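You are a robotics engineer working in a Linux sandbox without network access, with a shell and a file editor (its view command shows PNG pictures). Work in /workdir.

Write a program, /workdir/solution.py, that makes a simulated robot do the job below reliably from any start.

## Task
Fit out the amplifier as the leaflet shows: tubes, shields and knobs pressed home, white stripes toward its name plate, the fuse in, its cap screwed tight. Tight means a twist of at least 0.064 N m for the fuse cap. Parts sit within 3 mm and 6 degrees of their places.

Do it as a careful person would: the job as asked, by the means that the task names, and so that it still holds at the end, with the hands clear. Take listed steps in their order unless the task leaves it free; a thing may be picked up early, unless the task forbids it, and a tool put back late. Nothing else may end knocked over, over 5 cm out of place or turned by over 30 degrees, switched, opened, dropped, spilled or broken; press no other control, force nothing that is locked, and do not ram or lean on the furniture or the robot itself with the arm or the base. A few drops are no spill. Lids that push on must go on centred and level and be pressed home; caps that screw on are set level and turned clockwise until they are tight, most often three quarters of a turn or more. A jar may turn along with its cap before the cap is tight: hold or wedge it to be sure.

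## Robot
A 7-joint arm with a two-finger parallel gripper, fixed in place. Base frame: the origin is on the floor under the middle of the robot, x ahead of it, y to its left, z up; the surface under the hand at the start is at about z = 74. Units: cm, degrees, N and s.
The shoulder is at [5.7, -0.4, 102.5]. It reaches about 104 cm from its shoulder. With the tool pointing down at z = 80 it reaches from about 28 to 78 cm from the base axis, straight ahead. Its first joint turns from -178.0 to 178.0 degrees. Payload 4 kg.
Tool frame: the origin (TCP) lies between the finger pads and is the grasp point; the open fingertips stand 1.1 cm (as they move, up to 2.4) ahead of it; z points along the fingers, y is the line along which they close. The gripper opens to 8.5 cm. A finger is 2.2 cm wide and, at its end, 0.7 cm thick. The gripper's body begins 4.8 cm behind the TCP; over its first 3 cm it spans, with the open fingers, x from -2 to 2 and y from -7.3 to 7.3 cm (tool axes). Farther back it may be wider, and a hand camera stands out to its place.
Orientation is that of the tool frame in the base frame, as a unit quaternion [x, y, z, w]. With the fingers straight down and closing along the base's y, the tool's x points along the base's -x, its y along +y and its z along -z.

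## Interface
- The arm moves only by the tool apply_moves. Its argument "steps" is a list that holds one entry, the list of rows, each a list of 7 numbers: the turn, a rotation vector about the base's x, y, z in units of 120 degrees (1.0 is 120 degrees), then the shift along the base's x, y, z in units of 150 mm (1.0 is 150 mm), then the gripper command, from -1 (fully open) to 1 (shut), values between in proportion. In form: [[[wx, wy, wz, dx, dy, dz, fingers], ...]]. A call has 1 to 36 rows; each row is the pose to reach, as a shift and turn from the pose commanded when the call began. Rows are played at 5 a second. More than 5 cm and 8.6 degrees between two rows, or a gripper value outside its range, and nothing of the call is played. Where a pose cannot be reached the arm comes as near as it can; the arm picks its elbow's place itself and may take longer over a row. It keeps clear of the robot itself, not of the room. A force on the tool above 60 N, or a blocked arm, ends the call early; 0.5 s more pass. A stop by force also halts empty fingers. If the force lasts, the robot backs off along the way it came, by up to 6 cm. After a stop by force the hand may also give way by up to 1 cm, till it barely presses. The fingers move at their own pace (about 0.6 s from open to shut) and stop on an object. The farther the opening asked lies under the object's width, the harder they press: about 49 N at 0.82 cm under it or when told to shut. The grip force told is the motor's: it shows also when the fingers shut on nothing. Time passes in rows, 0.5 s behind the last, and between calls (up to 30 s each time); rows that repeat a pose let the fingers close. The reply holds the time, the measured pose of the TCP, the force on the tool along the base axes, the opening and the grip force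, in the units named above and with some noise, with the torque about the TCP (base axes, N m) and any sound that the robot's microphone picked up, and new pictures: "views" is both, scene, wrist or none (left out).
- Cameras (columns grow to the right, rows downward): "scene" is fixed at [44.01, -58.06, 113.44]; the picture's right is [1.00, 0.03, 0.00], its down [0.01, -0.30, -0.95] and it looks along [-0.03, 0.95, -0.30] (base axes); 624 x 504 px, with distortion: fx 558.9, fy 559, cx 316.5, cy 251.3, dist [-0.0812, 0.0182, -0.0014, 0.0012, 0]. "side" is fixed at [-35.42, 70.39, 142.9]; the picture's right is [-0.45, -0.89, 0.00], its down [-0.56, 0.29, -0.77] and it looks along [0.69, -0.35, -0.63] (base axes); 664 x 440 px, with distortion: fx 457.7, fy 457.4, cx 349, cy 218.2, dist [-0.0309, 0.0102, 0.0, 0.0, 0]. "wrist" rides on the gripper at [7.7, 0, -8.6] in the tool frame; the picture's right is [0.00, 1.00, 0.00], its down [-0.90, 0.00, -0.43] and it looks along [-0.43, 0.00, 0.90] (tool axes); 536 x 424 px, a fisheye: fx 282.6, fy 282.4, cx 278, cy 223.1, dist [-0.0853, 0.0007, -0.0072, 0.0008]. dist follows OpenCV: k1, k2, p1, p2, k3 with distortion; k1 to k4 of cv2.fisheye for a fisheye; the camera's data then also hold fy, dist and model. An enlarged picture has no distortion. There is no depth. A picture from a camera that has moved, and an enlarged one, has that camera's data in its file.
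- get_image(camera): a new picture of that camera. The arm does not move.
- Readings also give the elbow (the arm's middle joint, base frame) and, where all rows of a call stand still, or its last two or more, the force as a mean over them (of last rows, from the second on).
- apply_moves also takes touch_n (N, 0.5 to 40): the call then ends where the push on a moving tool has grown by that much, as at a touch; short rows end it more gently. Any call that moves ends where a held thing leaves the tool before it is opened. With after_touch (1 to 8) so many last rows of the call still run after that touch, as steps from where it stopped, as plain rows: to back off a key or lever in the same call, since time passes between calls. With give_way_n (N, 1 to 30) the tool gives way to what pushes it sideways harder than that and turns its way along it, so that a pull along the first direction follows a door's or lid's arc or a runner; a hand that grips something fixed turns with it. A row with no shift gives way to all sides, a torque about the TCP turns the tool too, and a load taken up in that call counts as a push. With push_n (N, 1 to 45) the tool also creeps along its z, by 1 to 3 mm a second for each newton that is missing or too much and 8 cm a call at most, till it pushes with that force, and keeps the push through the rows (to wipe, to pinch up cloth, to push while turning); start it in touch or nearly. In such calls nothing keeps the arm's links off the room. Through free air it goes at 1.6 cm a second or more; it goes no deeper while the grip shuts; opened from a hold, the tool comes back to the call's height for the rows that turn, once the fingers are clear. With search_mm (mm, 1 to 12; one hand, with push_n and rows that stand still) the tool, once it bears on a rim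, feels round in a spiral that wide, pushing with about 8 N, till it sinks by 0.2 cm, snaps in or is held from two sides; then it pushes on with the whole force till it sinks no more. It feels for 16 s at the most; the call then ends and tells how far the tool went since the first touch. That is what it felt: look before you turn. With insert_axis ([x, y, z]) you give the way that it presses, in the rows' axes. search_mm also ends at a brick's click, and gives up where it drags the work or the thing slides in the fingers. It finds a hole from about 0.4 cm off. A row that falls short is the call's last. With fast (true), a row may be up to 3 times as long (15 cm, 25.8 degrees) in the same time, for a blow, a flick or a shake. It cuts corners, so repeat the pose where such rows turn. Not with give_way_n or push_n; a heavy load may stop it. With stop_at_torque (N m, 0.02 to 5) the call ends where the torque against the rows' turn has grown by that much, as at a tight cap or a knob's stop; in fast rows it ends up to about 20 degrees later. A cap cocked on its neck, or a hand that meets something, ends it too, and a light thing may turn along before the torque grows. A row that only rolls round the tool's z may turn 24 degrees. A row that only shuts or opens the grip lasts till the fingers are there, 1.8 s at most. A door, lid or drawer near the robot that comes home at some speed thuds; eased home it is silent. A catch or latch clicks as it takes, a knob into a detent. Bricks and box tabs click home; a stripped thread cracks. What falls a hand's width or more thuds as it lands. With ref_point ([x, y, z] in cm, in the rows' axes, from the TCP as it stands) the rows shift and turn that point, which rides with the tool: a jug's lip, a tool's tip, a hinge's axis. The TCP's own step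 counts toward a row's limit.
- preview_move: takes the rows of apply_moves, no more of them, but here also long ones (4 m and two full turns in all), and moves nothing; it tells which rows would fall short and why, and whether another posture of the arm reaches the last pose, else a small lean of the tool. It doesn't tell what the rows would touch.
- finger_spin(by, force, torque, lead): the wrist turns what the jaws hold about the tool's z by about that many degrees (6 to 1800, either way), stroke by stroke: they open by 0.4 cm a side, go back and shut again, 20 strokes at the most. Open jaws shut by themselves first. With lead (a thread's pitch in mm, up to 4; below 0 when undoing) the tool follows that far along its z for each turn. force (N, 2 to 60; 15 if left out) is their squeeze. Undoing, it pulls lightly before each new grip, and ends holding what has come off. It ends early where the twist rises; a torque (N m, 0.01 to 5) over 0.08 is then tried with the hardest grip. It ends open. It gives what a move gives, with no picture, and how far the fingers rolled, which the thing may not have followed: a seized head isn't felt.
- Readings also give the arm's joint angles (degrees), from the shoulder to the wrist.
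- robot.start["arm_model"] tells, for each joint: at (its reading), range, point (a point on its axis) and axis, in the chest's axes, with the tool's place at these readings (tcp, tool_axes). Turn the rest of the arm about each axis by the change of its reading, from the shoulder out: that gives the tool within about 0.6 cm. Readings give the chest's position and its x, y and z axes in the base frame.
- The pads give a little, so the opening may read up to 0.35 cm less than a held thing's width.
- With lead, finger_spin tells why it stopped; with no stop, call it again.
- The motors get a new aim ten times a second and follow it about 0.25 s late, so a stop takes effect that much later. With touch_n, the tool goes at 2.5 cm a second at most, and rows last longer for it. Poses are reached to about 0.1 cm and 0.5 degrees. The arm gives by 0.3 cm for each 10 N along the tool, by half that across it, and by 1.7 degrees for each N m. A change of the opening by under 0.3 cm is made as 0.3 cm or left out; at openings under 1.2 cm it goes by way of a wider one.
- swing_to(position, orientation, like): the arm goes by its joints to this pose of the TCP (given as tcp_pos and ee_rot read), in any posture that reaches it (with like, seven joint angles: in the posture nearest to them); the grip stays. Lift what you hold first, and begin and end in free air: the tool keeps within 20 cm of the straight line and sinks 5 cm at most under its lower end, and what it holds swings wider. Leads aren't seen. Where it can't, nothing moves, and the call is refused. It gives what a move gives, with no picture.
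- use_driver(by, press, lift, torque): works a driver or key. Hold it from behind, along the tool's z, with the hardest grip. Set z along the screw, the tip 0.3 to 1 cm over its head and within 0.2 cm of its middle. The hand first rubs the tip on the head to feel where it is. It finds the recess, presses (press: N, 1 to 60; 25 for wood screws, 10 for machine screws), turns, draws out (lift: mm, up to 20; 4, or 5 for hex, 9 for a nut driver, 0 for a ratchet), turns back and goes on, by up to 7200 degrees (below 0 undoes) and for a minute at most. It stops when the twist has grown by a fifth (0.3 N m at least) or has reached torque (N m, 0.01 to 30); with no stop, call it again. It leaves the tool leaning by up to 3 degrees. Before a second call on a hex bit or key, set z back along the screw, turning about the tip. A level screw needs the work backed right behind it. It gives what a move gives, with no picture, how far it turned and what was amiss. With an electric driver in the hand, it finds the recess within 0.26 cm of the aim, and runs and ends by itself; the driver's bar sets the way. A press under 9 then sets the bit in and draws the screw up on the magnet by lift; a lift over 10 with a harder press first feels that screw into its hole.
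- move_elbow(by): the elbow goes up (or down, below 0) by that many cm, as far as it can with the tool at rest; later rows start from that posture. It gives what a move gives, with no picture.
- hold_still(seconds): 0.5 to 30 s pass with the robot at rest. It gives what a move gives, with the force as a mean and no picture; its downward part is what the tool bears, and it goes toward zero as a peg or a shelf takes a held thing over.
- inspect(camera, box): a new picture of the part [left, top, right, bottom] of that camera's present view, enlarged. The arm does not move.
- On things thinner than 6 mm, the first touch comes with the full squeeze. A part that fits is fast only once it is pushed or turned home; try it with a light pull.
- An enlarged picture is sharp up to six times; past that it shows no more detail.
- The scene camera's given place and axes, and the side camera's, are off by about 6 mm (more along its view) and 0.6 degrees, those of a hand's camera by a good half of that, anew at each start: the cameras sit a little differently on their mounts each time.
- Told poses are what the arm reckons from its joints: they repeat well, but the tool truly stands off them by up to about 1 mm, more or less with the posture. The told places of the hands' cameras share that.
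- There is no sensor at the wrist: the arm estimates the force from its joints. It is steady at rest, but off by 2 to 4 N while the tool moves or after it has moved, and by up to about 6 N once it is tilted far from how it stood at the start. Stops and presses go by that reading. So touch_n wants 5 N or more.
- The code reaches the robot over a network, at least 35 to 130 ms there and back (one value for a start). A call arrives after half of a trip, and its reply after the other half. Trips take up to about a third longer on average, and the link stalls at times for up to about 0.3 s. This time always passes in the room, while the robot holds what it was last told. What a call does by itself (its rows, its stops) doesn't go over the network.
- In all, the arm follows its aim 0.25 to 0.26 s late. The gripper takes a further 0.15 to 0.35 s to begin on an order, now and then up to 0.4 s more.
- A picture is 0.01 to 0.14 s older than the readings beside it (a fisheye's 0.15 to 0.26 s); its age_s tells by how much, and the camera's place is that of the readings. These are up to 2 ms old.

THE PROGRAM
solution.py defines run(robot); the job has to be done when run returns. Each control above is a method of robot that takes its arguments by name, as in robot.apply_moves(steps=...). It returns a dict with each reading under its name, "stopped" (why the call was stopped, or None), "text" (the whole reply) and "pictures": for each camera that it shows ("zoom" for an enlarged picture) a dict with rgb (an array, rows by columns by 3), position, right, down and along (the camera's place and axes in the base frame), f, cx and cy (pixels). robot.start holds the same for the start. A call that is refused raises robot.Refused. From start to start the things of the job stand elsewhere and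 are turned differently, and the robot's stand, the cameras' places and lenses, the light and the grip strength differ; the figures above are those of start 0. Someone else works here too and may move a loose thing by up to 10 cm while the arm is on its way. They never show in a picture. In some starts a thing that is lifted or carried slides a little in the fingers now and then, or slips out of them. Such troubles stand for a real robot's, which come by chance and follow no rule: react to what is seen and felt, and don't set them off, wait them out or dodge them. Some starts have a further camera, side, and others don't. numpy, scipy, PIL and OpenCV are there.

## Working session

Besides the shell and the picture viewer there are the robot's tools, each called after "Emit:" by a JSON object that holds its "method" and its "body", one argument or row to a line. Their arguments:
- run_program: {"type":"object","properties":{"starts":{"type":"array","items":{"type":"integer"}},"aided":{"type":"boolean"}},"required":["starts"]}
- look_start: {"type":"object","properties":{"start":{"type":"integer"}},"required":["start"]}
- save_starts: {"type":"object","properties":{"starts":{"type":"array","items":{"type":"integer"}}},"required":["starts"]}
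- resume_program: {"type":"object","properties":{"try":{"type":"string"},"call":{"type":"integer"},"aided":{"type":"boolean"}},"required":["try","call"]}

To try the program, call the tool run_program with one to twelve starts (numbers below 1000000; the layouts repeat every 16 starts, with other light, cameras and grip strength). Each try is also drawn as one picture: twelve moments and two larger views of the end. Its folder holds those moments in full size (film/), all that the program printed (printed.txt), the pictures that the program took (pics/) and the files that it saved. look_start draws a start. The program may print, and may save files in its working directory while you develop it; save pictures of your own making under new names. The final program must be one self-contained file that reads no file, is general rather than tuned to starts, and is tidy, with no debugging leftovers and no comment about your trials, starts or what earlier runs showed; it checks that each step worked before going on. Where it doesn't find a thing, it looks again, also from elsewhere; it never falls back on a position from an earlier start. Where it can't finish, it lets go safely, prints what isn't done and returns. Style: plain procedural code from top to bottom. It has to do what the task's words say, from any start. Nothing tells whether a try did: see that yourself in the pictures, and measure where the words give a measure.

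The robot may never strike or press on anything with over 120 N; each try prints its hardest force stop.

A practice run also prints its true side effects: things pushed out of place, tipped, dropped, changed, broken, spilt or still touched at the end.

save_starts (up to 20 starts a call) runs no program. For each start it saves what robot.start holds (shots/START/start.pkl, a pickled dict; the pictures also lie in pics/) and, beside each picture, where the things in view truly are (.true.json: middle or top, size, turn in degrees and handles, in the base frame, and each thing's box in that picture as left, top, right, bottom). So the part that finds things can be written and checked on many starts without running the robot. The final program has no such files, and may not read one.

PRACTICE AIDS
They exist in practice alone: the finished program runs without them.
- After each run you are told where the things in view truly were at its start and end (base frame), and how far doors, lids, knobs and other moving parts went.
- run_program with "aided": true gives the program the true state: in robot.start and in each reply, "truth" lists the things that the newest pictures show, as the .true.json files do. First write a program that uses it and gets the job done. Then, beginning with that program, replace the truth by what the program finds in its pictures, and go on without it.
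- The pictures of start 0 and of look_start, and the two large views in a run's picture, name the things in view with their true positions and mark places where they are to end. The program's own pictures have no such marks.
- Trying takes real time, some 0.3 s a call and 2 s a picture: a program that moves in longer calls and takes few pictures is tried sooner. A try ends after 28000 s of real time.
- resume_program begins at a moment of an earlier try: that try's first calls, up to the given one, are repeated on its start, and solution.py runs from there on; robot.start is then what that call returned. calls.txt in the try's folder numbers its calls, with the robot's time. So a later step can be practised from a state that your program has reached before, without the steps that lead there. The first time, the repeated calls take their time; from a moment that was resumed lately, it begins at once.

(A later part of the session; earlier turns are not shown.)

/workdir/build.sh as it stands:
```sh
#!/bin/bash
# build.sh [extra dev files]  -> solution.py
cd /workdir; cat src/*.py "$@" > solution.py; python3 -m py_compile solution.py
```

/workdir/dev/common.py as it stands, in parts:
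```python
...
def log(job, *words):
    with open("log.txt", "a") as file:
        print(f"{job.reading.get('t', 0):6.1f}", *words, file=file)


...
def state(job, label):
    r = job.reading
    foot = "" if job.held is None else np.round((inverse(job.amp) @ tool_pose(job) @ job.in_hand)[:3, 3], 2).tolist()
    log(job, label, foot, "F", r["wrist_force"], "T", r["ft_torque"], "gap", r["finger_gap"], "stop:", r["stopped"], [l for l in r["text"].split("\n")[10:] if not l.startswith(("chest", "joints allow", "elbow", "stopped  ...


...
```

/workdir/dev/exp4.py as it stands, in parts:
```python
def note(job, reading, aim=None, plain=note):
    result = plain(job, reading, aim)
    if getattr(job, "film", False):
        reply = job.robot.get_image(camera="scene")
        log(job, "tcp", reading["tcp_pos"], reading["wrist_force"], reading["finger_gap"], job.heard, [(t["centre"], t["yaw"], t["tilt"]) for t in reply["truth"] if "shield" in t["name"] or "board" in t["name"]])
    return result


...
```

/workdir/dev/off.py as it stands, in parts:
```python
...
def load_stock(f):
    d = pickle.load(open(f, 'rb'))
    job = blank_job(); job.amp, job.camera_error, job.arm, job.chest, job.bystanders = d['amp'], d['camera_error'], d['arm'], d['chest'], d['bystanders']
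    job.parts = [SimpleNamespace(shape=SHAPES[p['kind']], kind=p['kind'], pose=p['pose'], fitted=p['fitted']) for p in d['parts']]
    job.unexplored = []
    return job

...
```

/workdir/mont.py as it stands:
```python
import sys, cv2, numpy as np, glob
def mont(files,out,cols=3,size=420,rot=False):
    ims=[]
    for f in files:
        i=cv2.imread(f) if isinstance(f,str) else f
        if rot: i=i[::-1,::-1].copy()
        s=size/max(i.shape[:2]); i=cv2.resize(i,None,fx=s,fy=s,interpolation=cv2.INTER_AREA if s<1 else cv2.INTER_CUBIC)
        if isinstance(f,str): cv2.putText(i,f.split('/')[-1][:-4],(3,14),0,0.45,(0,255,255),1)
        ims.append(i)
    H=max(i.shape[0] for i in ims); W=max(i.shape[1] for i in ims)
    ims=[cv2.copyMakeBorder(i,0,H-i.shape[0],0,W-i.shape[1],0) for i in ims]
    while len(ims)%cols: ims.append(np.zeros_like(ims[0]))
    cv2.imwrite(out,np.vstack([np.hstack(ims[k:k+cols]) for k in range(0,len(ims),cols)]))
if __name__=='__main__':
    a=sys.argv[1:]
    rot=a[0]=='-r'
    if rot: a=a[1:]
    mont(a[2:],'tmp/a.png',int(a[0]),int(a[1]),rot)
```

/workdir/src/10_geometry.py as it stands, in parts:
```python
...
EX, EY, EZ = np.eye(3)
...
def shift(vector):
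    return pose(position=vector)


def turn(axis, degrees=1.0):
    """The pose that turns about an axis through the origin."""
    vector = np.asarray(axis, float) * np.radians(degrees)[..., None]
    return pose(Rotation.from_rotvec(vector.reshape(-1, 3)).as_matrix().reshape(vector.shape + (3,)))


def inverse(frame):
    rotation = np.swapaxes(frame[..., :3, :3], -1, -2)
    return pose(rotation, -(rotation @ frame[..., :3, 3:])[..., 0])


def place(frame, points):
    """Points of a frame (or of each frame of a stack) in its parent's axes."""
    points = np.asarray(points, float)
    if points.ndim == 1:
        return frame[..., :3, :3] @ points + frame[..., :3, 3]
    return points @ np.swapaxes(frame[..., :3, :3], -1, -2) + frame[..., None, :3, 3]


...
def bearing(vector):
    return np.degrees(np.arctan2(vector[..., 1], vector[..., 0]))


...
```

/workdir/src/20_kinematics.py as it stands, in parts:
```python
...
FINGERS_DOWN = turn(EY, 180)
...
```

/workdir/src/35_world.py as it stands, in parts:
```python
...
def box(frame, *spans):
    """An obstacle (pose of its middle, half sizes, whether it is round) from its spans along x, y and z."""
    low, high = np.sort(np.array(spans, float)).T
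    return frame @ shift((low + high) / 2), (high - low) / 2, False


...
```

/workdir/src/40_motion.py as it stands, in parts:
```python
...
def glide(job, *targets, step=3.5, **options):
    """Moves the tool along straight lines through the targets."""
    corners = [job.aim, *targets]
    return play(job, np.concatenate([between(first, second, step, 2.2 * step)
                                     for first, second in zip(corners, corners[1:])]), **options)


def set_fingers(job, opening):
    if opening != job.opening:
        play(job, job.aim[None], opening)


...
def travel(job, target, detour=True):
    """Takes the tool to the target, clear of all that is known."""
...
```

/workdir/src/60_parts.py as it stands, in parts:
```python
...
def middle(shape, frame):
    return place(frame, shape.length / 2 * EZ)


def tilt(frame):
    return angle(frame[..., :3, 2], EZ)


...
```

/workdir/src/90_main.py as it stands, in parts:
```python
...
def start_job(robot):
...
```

```bash
cd /workdir; echo "--- 2"; cut -c1-300 runs/017_start2/log.txt | head -24; echo "--- 1"; cut -c1-300 runs/017_start1/log.txt | head -22;  for n in 3 4; do echo "--- $n"; cut -c1-200 runs/017_start$n/log.txt | sed -n '9,$p'; done
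```

```text
--- 2
  10.6 tcp [22.2, 40.29, 107.68] [-0.2, 0.1, -0.2] 8.53  [([42.0, 10.9, 76.6], 163.0, 90), ([47.4, 25.5, 78.4], -45.0, 0), ([53.2, 33.6, 76.6], -110.0, 90), ([30.0, 42.8, 75.3], -45.0, 0)]
  21.4 tcp [22.2, 40.29, 107.68] [-0.2, 0.0, -0.2] 8.53  [([42.0, 10.9, 76.6], 163.0, 90), ([47.4, 25.5, 78.4], -45.0, 0), ([53.2, 33.6, 76.6], -110.0, 90), ([30.0, 42.8, 75.3], -45.0, 0)]
  21.4 ===== fuse (-12.45, -5.0, 82.0)
  21.4 move: pitch 0 cost 4.8 open 1.1 to [-12.5  -5.   80.2] tilt 0
  23.7 tcp [22.2, 40.29, 107.68] [-0.2, 0.1, -0.2] 1.73  [([42.0, 10.9, 76.6], 163.0, 90), ([47.4, 25.5, 78.4], -45.0, 0), ([53.2, 33.6, 76.6], -110.0, 90), ([30.0, 42.8, 75.3], -45.0, 0)]
  30.7 tcp [47.11, 15.31, 84.01] [-2.2, -0.2, -0.9] 1.73  [([42.0, 10.9, 76.6], 163.0, 90), ([47.4, 25.5, 78.4], -45.0, 0), ([53.2, 33.6, 76.6], -110.0, 90)]
  31.7 tcp [47.04, 15.28, 81.72] [-2.1, -1.1, -0.7] 1.73  [([42.0, 10.9, 76.6], 163.0, 90), ([47.4, 25.5, 78.4], -45.0, 0), ([53.2, 33.6, 76.6], -110.0, 90)]
  33.0 tcp [47.04, 15.28, 81.69] [-2.2, -1.2, -0.7] 1.73  [([42.0, 10.9, 76.6], 163.0, 90), ([47.4, 25.5, 78.4], -45.0, 0), ([53.2, 33.6, 76.6], -110.0, 90)]
  33.0 last look 0.65 [ 0.05 -0.   -0.  ] [-0.  0. -0.]
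  33.0       truth: off [0.11 0.07 0.01] tilt 0 0 yaw -45 -45.0
  34.9 tcp [47.07, 15.29, 80.01] [-0.9, -0.4, 1.8] 1.73  [([42.0, 10.9, 76.6], 163.0, 90), ([47.4, 25.5, 78.4], -45.0, 0), ([53.2, 33.6, 76.6], -110.0, 90)]
  36.2 tcp [47.1, 15.3, 80.02] [-0.7, -0.8, 1.6] 1.73  [([42.0, 10.9, 76.6], 163.0, 90), ([47.4, 25.5, 78.4], -45.0, 0), ([53.2, 33.6, 76.6], -110.0, 90)]
  37.6 tcp [47.1, 15.3, 80.03] [-0.6, -0.9, 1.5] 0.65  [([42.0, 10.9, 76.6], 164.0, 90), ([47.4, 25.5, 78.4], -45.0, 0), ([53.2, 33.6, 76.6], -110.0, 90)]
  39.0 tcp [47.1, 15.3, 80.03] [-0.7, -0.9, 1.5] 0.65 heard: thud [([28.1, 11.3, 4.5], 142.0, 13), ([47.4, 25.5, 78.4], -45.0, 0), ([53.0, 33.7, 76.6], 160.0, 90)]
  39.0 shut 0.65 48.4 [-0.7, -0.9, 1.5] [-0.03  0.02  0.06]
  40.6 tcp [47.14, 15.26, 82.72] [-0.8, 0.8, 1.8] 0.65 heard: thud [([23.3, 19.5, 1.4], -143.0, 90), ([47.4, 25.5, 78.4], -45.0, 0), ([53.0, 33.7, 76.6], 160.0, 90)]
  42.0 tcp [47.12, 15.25, 82.68] [-0.8, 0.7, 1.7] 0.65 heard: thud [([23.3, 19.5, 1.4], -143.0, 90), ([47.4, 25.5, 78.4], -45.0, 0), ([53.0, 33.7, 76.6], 160.0, 90)]
  42.0       truth: off [ 0.07  0.03 -0.  ] tilt 1 1 yaw -45 -45.0
  42.0 held 0.49 foot [-0.05 -0.01 -0.03] turn [ 0.5 -0.2 -0. ] top 0.0
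  43.7 tcp [47.09, 15.26, 92.03] [-1.7, 0.1, 0.8] 0.65  [([23.3, 19.5, 1.4], -143.0, 90), ([47.4, 25.5, 78.4], -45.0, 0), ([53.0, 33.7, 76.6], 160.0, 90)]
  50.1 tcp [17.71, 48.1, 91.96] [0.4, -0.1, -0.1] 0.65  [([23.3, 19.5, 1.4], -143.0, 90), ([47.4, 25.5, 78.4], -45.0, 0), ([53.0, 33.7, 76.6], 160.0, 90), ([30.0, 42.8, 75.3], -45.0, 0)]
  51.1 tcp [17.72, 48.08, 88.56] [-1.1, -1.8, 0.2] 0.65  [([23.3, 19.5, 1.4], -143.0, 90), ([47.4, 25.5, 78.4], -45.0, 0), ([53.0, 33.7, 76.6], 160.0, 90), ([30.0, 42.8, 75.3], -45.0, 0)]
  52.5 tcp [17.72, 48.08, 88.61] [-1.1, -1.7, 0.3] 0.65  [([23.3, 19.5, 1.4], -143.0, 90), ([47.4, 25.5, 78.4], -45.0, 0), ([53.0, 33.7, 76.6], 160.0, 90), ([30.0, 42.8, 75.3], -45.0, 0)]
  52.5       truth: off [-0.01  0.01  0.06] tilt 1 1 yaw 120 80.0
--- 1
  10.6 tcp [38.48, 25.21, 111.94] [0.0, -0.1, 0.1] 8.52  [([43.3, 23.0, 76.6], -180.0, 90), ([51.3, 25.1, 76.6], 104.0, 90), ([50.8, 44.5, 75.4], 140.0, 90), ([30.0, 42.8, 75.3], -45.0, 0)]
  21.3 tcp [38.48, 25.2, 111.94] [0.2, -0.1, 0.0] 8.52  [([43.3, 23.0, 76.6], -180.0, 90), ([51.3, 25.1, 76.6], 104.0, 90), ([50.8, 44.5, 75.4], 140.0, 90), ([30.0, 42.8, 75.3], -45.0, 0)]
  21.3 ===== fuse (-12.45, -5.0, 82.0)
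  21.3 move: pitch 0 cost 4.8 open 1.1 to [-12.5  -5.   80.2] tilt 0
  23.7 tcp [38.47, 25.21, 111.94] [0.1, 0.0, 0.2] 1.73  [([43.3, 23.0, 76.6], -180.0, 90), ([51.3, 25.1, 76.6], 104.0, 90), ([50.8, 44.5, 75.4], 140.0, 90), ([30.0, 42.8, 75.3], -45.0, 0)]
  31.2 tcp [47.08, 15.17, 84.02] [-0.5, 0.7, 1.3] 1.73  [([43.3, 23.0, 76.6], -180.0, 90), ([51.3, 25.1, 76.6], 104.0, 90), ([50.8, 44.5, 75.4], 140.0, 90)]
  32.1 tcp [47.04, 15.21, 81.69] [-0.7, 0.1, 2.1] 1.73  [([43.3, 23.0, 76.6], -180.0, 90), ([51.3, 25.1, 76.6], 104.0, 90), ([50.8, 44.5, 75.4], 140.0, 90)]
  33.4 tcp [47.09, 15.19, 81.66] [-0.6, 0.1, 1.4] 1.73  [([43.3, 23.0, 76.6], -180.0, 90), ([51.3, 25.1, 76.6], 104.0, 90), ([50.8, 44.5, 75.4], 140.0, 90)]
  33.4 last look 0.67 [-0.05 -0.04  0.  ] [-0.  0.  0.]
  33.4       truth: off [ 0.02 -0.05  0.01] tilt 0 0 yaw -45 -45.0
  35.0 tcp [47.04, 15.16, 79.94] [-0.6, -0.5, 1.9] 1.73  [([43.3, 23.0, 76.6], -180.0, 90), ([51.3, 25.1, 76.6], 104.0, 90), ([50.8, 44.5, 75.4], 140.0, 90)]
  36.3 tcp [47.06, 15.17, 79.97] [-0.5, -0.3, 2.0] 1.73  [([43.3, 23.0, 76.6], -180.0, 90), ([51.3, 25.1, 76.6], 104.0, 90), ([50.8, 44.5, 75.4], 140.0, 90)]
  37.6 tcp [47.06, 15.17, 79.97] [-0.6, -0.3, 1.7] 0.6  [([43.3, 23.0, 76.6], 179.0, 90), ([51.3, 25.1, 76.6], 103.0, 90), ([50.8, 44.5, 75.4], 140.0, 90)]
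  38.8 tcp [47.06, 15.17, 79.97] [-0.6, -0.3, 1.7] 0.6  [([43.3, 23.0, 76.6], 179.0, 90), ([51.3, 25.1, 76.6], 103.0, 90), ([50.8, 44.5, 75.4], 140.0, 90)]
  38.8 shut 0.6 45.1 [-0.6, -0.3, 1.7] [0.04 0.02 0.  ]
  40.3 tcp [47.02, 15.18, 82.7] [-0.5, -0.9, 0.3] 0.6  [([43.3, 23.0, 76.6], 179.0, 90), ([51.3, 25.1, 76.6], 103.0, 90), ([50.8, 44.5, 75.4], 140.0, 90)]
  41.5 tcp [47.03, 15.16, 82.65] [-0.7, -0.8, 0.4] 0.6  [([43.3, 23.0, 76.6], 179.0, 90), ([51.3, 25.1, 76.6], 103.0, 90), ([50.8, 44.5, 75.4], 140.0, 90)]
  41.5       truth: off [-0.03 -0.08  0.01] tilt 1 1 yaw -45 -45.0
  41.5 held 0.48 foot [-0.04  0.03 -0.02] turn [-0.4 -0.4 -0. ] top 0.0
  43.1 tcp [47.0, 15.16, 92.04] [-0.7, -0.2, 0.1] 0.6  [([43.3, 23.0, 76.6], 179.0, 90), ([51.3, 25.1, 76.6], 103.0, 90), ([50.8, 44.5, 75.4], 140.0, 90)]
  49.4 tcp [17.69, 47.99, 91.98] [0.1, -0.4, 1.0] 0.6  [([43.3, 23.0, 76.6], 179.0, 90), ([51.3, 25.1, 76.6], 103.0, 90), ([50.8, 44.5, 75.4], 140.0, 90), ([30.0, 42.8, 75.3], -45.0, 0)]
  50.2 tcp [17.65, 48.04, 88.56] [-1.4, 0.1, 1.1] 0.6  [([43.3, 23.0, 76.6], 179.0, 90), ([51.3, 25.1, 76.6], 103.0, 90), ([50.8, 44.5, 75.4], 140.0, 90), ([30.0, 42.8, 75.3], -45.0, 0)]
--- 3
  22.1 held 0.58 foot [-0.01  0.03 -0.  ] turn [-0.5 -0.1 -0. ] top 0.0
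  29.5 touch [-12.47, -4.97, 80.2] F [-0.3, 0.6, 0.8] T [-0.21, -0.11, 0.01] gap 0.6 stop: stopped in row 25: the force on the tool changed by as much as was asked; the commanded pose now lies on the 
  37.7 check 0.57 [-0.06  0.02  0.01] 0.2 foot [-12.51, -4.98, 80.21] tilt 0.0 az 0 spin -0.0
  37.7 ===== fuse cap (-12.45, -5.0, 82.0)
  46.5 located fuse cap 0.48 0.05
  46.5 better 0.71 2.96 179.0
  46.5 foot [14.54, -14.97, 76.31] tilt 88.5 az 104 spin 105.6
  46.5       truth: off [0.06 0.09 0.07] tilt 88 88 yaw 61 -37.0
  46.5 move: pitch 90 cost 5.7 open 1.1 to [26.2  0.7 76.4] tilt 90
  56.7 last look 0.66 [-0.01 -0.   -0.  ] [ 0.  -0.   0.2]
  56.7       truth: off [0.05 0.09 0.07] tilt 88 88 yaw 61 -37.0
  62.1 shut 2.21 50.9 [-0.7, 0.3, -0.2] [ 0.01 -0.02 -0.03]
  64.2       truth: off [ 0.01  0.01 -0.03] tilt 89 89 yaw 50 -37.0
  64.2 held 0.7 foot [-0.05  0.   -0.04] turn [ 0.  -0.4 -0.2] top 0.0
  74.7       truth: off [0.02 0.04 0.06] tilt 90 90 yaw -177 -163.0
  74.7 held 0.63 foot [-0.11 -0.01 -0.08] turn [ 0.  -0.1 -0.4] top 0.0
  78.4 touch [26.11, 0.66, 76.37] F [-1.3, -0.6, 0.7] T [0.19, -0.15, 0.02] gap 2.21 stop: stopped in row 7: the force on the tool changed by as much as was asked; the commanded pose now lies on the r
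  92.0 located fuse cap 0.32 0.05
  92.0 better 0.73 0.32 3.0
  92.0 foot [26.3, 0.94, 76.46] tilt 89.8 az -28 spin -29.5
  92.0       truth: off [0.1  0.01 0.08] tilt 90 90 yaw -74 -162.0
  92.0 move: pitch 45 cost 8.1 open 1.1 to [26.   0.  75.2] tilt 0
 103.5 last look 0.66 [ 0.03 -0.07 -0.  ] [ 0.   0.  -0.4]
 103.5       truth: off [ 0.11 -0.06  0.08] tilt 90 90 yaw -75 -162.0
 109.2 shut 2.29 50.6 [-0.1, -0.4, 0.5] [ 0.  0. -0.]
 111.3       truth: off [ 0.09 -0.08  0.11] tilt 90 90 yaw -78 -162.0
 111.3 held 0.56 foot [0.03 0.01 0.02] turn [ 0.  -0.1  0. ] top 0.0
 125.6       truth: off [ 0.04 -0.    0.1 ] tilt 1 1 yaw 120 -54.0
 125.6 held 0.6 foot [0.07 0.   0.05] turn [ 0.3 -0.4  0.3] top 0.0
 129.1 touch [26.03, 0.02, 75.3] F [1.0, 2.0, 0.6] T [-0.15, 0.24, 0.09] gap 2.29 stop: stopped in row 7: the force on the tool changed by as much as was asked; the commanded pose now lies on the row'
 131.6 move: pitch 0 cost 2.6 open 1.1 to [-12.4  -5.   80.8] tilt 0
 147.3 last look 0.67 [0.02 0.09 0.  ] [-0. -0. -0.]
 147.3       truth: off [0.02 0.07 0.  ] tilt 0 0 yaw 120 -54.0
 152.7 shut 2.29 50.8 [2.4, -1.6, -0.4] [ 0.01  0.03 -0.02]
 154.8       truth: off [-0.02  0.07  0.04] tilt 0 0 yaw 120 -54.0
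 154.8 held 0.39 foot [-0.02 -0.01 -0.02] turn [-0.   0.5  0. ] top 0.0
 164.3       truth: off [-0.04  0.   -0.03] tilt 0 0 yaw -105 81.0
 164.3 held 0.6 foot [0.1  0.02 0.06] turn [ 0.1  0.5 -0. ] top 0.0
 170.9 touch [-12.47, -5.05, 81.81] F [0.4, 0.1, 0.1] T [0.01, 0.12, 0.05] gap 2.29 stop: stopped in row 23: the force on the tool changed by as much as was asked; the commanded pose now lies on the r
 178.5 text ["joints allow a turn about the tool's z of: [210.0, -230.0]", 'the tool went since the first touch: [0.0, -0.04, 0.0]', 'chest position: [0.0, -0.0, 102.47]', 'chest axes: [[1.0, 0.0, 0.0
 178.5 searched [-12.49, -5.08, 81.36] F [-0.7, 0.1, 1.2] T [0.06, -0.16, 0.05] gap 2.29 stop: stopped in row 3: it sank and bears again, or is held from two sides; the commanded pose is now the measu
 241.1 spin 910.0 6 None 0.21 
 267.0 spin 144.0 3 the twist at the wrist rose to the torque asked for 0.08 
 278.2 spin 2.0 2 the twist at the wrist rose to the torque asked for 0.09 
--- 4
  27.0 held 0.33 foot [-0.04  0.02 -0.02] turn [ 0.1 -0.2  0. ] top 0.0
  34.3 touch [-12.46, -5.03, 80.19] F [-1.9, -1.7, 2.0] T [0.26, -0.2, -0.07] gap 0.6 stop: stopped in row 25: the force on the tool changed by as much as was asked; the commanded pose now lies on the
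  40.3 check 0.6 [-0.1   0.02  0.01] 0.2 foot [-12.55, -4.98, 80.21] tilt 0.0 az 0 spin -0.0
  40.3 ===== fuse cap (-12.45, -5.0, 82.0)
  53.0 located fuse cap 0.71 0.2
  53.0 foot [29.5, 3.81, 76.35] tilt 90.2 az -44 spin 139.2
  53.0       truth: off [ 0.04  0.06 -0.07] tilt 90 90 yaw 94 1.0
  53.0 move: pitch 63 cost 8.6 open 1.1 to [38.  -4.5 74. ] tilt 0
  63.5 last look 0.55 [ 0.01  0.04 -0.  ] [-0.  -0.  -0.2]
  63.5       truth: off [ 0.05  0.1  -0.07] tilt 90 90 yaw 94 1.0
  68.9 shut 2.28 40.4 [-1.0, -0.7, 1.6] [-0.   -0.03  0.  ]
  70.9       truth: off [ 0.01  0.19 -0.01] tilt 90 90 yaw -38 4.0
  70.9 held 0.54 foot [-0.   -0.    0.01] turn [-0.   0.4 -0. ] top 0.0
  87.1       truth: off [-0.02  0.06 -0.06] tilt 1 0 yaw 121 -69.0
  87.1 held 0.53 foot [0.07 0.01 0.04] turn [ 0.2 -0.8  0.3] top 0.0
  90.4 touch [38.04, -4.5, 73.94] F [-1.9, -2.5, 5.5] T [0.24, -0.13, -0.21] gap 2.24 stop: None []
  93.3 move: pitch 0 cost 2.6 open 1.1 to [-12.4  -5.   80.8] tilt 0
 107.9 last look 0.46 [ 0.05  0.03 -0.  ] [-0.  0. -0.]
 107.9       truth: off [ 0.09  0.07 -0.  ] tilt 0 0 yaw 121 -70.0
 113.5 shut 2.28 41.2 [0.0, -1.2, 1.9] [0.01 0.02 0.03]
 115.5       truth: off [-0.    0.06  0.01] tilt 0 0 yaw 120 -69.0
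 115.5 held 0.18 foot [ 0.01 -0.01  0.  ] turn [-0.2  0.4  0. ] top 0.0
 124.5       truth: off [ 0.03  0.1  -0.04] tilt 0 0 yaw -165 5.0
 124.5 held 0.52 foot [ 0.05 -0.01  0.04] turn [-0.2 -0.1  0. ] top 0.0
 131.3 touch [-12.45, -4.99, 81.92] F [-2.5, -0.9, 1.0] T [0.16, -0.16, 0.09] gap 2.28 stop: stopped in row 24: the force on the tool changed by as much as was asked; the commanded pose now lies on th
 148.8 searched [-12.47, -5.05, 81.34] F [4.4, 10.2, 4.7] T [0.29, -0.1, 0.12] gap 2.28 stop: None ['the tool went since the first touch: [-0.02, -0.04, -0.05]']
 211.8 spin 860.0 6 None 0.06 
 248.3 spin 219.0 4 the twist at the wrist rose to the torque asked for -0.05 
 259.5 spin 2.0 2 the twist at the wrist rose to the torque asked for -0.05 
```

```bash
cd /workdir && cat > tmp/q2.py <<'EOF'
exec(open('/workdir/dev/off.py').read())
for n in range(16):
    fs = sorted(glob.glob(f'/workdir/runs/01[12]_start{n}/stock.pkl'))
    if not fs: continue
    job = load_stock(fs[-1])
    out=[]
    for p in job.parts:
        f = inverse(job.amp) @ p.pose; c = middle(p.shape, f)
        if 8 < tilt(f) < 172:
            edge = min(36-abs(c[0]), 14-abs(c[1]))
            out.append(f"{p.kind[:6]}({c[0]:.0f},{c[1]:.0f},{c[2]:.1f}) t{tilt(f):.0f} az{bearing(f[:3,2]):.0f} e{edge:.1f}" + (" !!" if abs(edge)<2.0 else ""))
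    print(n, ' | '.join(out))
EOF
python3 tmp/q2.py
```

```text
0 shield(26,13,76.6) t91 az97 e0.6 !! | shield(30,-13,76.6) t89 az98 e0.5 !! | shield(22,-13,76.6) t90 az-1 e0.8 !! | rectif(-47,1,75.6) t90 az91 e-10.8
1 shield(28,2,76.7) t88 az-25 e8.4 | shield(23,-5,76.6) t89 az64 e9.4 | fuse c(37,-14,75.7) t122 az-16 e-1.3 !! | shield(14,16,75.4) t90 az5 e-1.8 !! | rectif(-45,4,75.7) t90 az-87 e-9.2
2 fuse c(25,-6,76.3) t90 az109 e8.1 | shield(31,-14,76.6) t90 az16 e-0.1 !! | shield(23,10,76.6) t90 az115 e4.1 | rectif(-42,3,75.6) t90 az74 e-6.2 | power (-46,-13,75.6) t89 az-75 e-10.3
3 shield(33,-13,76.6) t91 az-92 e1.2 !! | shield(23,12,76.7) t90 az-5 e2.4 | fuse c(14,-14,76.3) t92 az-75 e0.5 !! | shield(7,-13,76.7) t90 az-16 e1.1 !! | power (-21,-13,76.7) t91 az-166 e1.4 !! | rectif(-41,5,75.6) t90 az-159 e-4.9
4 fuse c(30,3,76.3) t90 az-44 e5.5 | shield(25,-3,76.6) t90 az133 e10.7 | shield(23,-14,76.7) t90 az-45 e0.3 !! | knob(15,-16,75.2) t98 az-84 e-2.3 | shield(-2,19,75.5) t90 az27 e-5.5 | rectif(-42,6,75.7) t89 az-104 e-5.9 | power (-47,-9,75.7) t89 az93 e-10.7
5 shield(33,11,76.7) t93 az-87 e3.3 | shield(21,13,76.8) t90 az-69 e1.3 !! | shield(25,-0,76.7) t90 az-152 e10.5 | knob(39,-9,75.1) t100 az-9 e-2.7 | fuse c(32,-12,76.3) t90 az127 e2.0 | rectif(-41,7,75.6) t89 az-91 e-4.6
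6 fuse c(20,3,76.3) t90 az-151 e11.2 | shield(28,17,75.5) t90 az147 e-2.9 | shield(20,-11,76.6) t90 az72 e3.3 | shield(33,-14,76.6) t90 az52 e0.3 !! | power (-20,-14,76.8) t89 az88 e0.4 !! | rectif(-46,5,75.6) t90 az-94 e-9.6
8 shield(19,-14,76.6) t89 az110 e0.5 !! | fuse c(31,-18,75.2) t90 az175 e-3.8 | shield(-4,20,75.5) t90 az-119 e-5.9 | power (-29,-14,76.8) t89 az-8 e0.3 !! | rectif(-40,5,75.6) t90 az-31 e-3.8 | shield(24,-12,76.8) t90 az-5 e2.2
9 shield(21,-10,76.7) t90 az12 e4.4 | shield(-5,-14,76.7) t89 az162 e0.5 !! | power (-26,-13,76.8) t91 az-176 e1.2 !! | rectif(-39,7,75.6) t91 az-86 e-3.1 | shield(9,18,75.4) t90 az54 e-4.0
10 shield(35,1,76.6) t91 az53 e0.9 !! | shield(39,-7,76.1) t101 az-22 e-3.1 | fuse c(21,-12,76.1) t90 az86 e2.2 | shield(-3,18,75.7) t86 az40 e-3.8 | power (-20,-11,76.8) t89 az92 e2.7 | rectif(-39,6,75.6) t90 az-49 e-3.4
11 fuse c(36,2,76.3) t91 az-173 e0.3 !! | shield(26,1,76.6) t90 az-157 e9.9 | shield(21,9,76.7) t90 az66 e4.9 | shield(17,-14,76.7) t90 az57 e0.2 !! | power (-27,-13,76.9) t89 az-0 e0.5 !! | rectif(-40,0,75.6) t89 az-74 e-3.8
12 shield(32,-2,76.6) t90 az-112 e3.6 | fuse c(35,-13,76.3) t90 az-137 e0.9 !! | shield(26,-13,76.6) t90 az88 e0.9 !! | shield(25,18,75.5) t90 az-88 e-3.6 | power (-28,-13,76.8) t90 az11 e0.6 !! | rectif(-39,3,75.6) t94 az59 e-3.4
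13 fuse c(48,-11,75.2) t92 az91 e-12.5 | shield(10,-13,76.6) t90 az-145 e0.8 !! | shield(1,-13,76.7) t89 az-179 e1.2 !! | power (-29,-13,76.8) t90 az-179 e0.5 !! | rectif(-38,7,75.6) t90 az96 e-2.4 | knob(3,15,75.5) t32 az77 e-1.4 !! | shield(11,19,75.4) t90 az-179 e-4.9
14 shield(27,13,76.6) t90 az-163 e1.0 !! | shield(26,2,76.6) t91 az-96 e10.1 | shield(34,-12,76.6) t90 az-136 e1.9 !! | fuse c(20,-5,76.3) t90 az126 e9.2 | knob(18,14,76.5) t24 az-5 e0.3 !! | rectif(-45,9,75.6) t89 az-69 e-8.7 | power (-46,-13,75.6) t90 az-73 e-10.0
15 shield(24,10,76.7) t90 az-8 e3.8 | shield(17,-13,76.6) t91 az-127 e0.6 !! | shield(25,-15,76.1) t102 az-101 e-1.2 !! | power (-35,-15,76.6) t76 az114 e-1.1 !! | rectif(-41,8,75.6) t89 az66 e-4.8
```

```bash
cd /workdir && cat > dev/exp5.py <<'EOF'
def run(robot):
    job = start_job(robot)
    t = [t for t in robot.start["truth"] if t["name"] == "amplifier chassis"][0]
    job.amp = shift([t["centre"][0], t["centre"][1], 0]) @ turn(EZ, t["yaw"])
    job.unexplored = [box(job.amp, (-80, 80), (20, 80), (0, 102))]
    set_fingers(job, 0)
    spot = place(job.amp, [0, -7, 80.2 + 2.4])
    tool = shift(spot) @ turn(EZ, bearing(spot) + 180) @ FINGERS_DOWN
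    travel(job, shift(2.5 * EZ) @ tool)
    glide(job, shift(-0.5 * EZ) @ tool, step=0.2, touch_n=7)
    state(job, "touch")
    note(job, robot.hold_still(seconds=4))
    glide(job, shift(20 * EZ) @ tool)
    log(job, job.heard)
EOF
./build.sh dev/common.py dev/exp5.py
```

```text
(no output)
```

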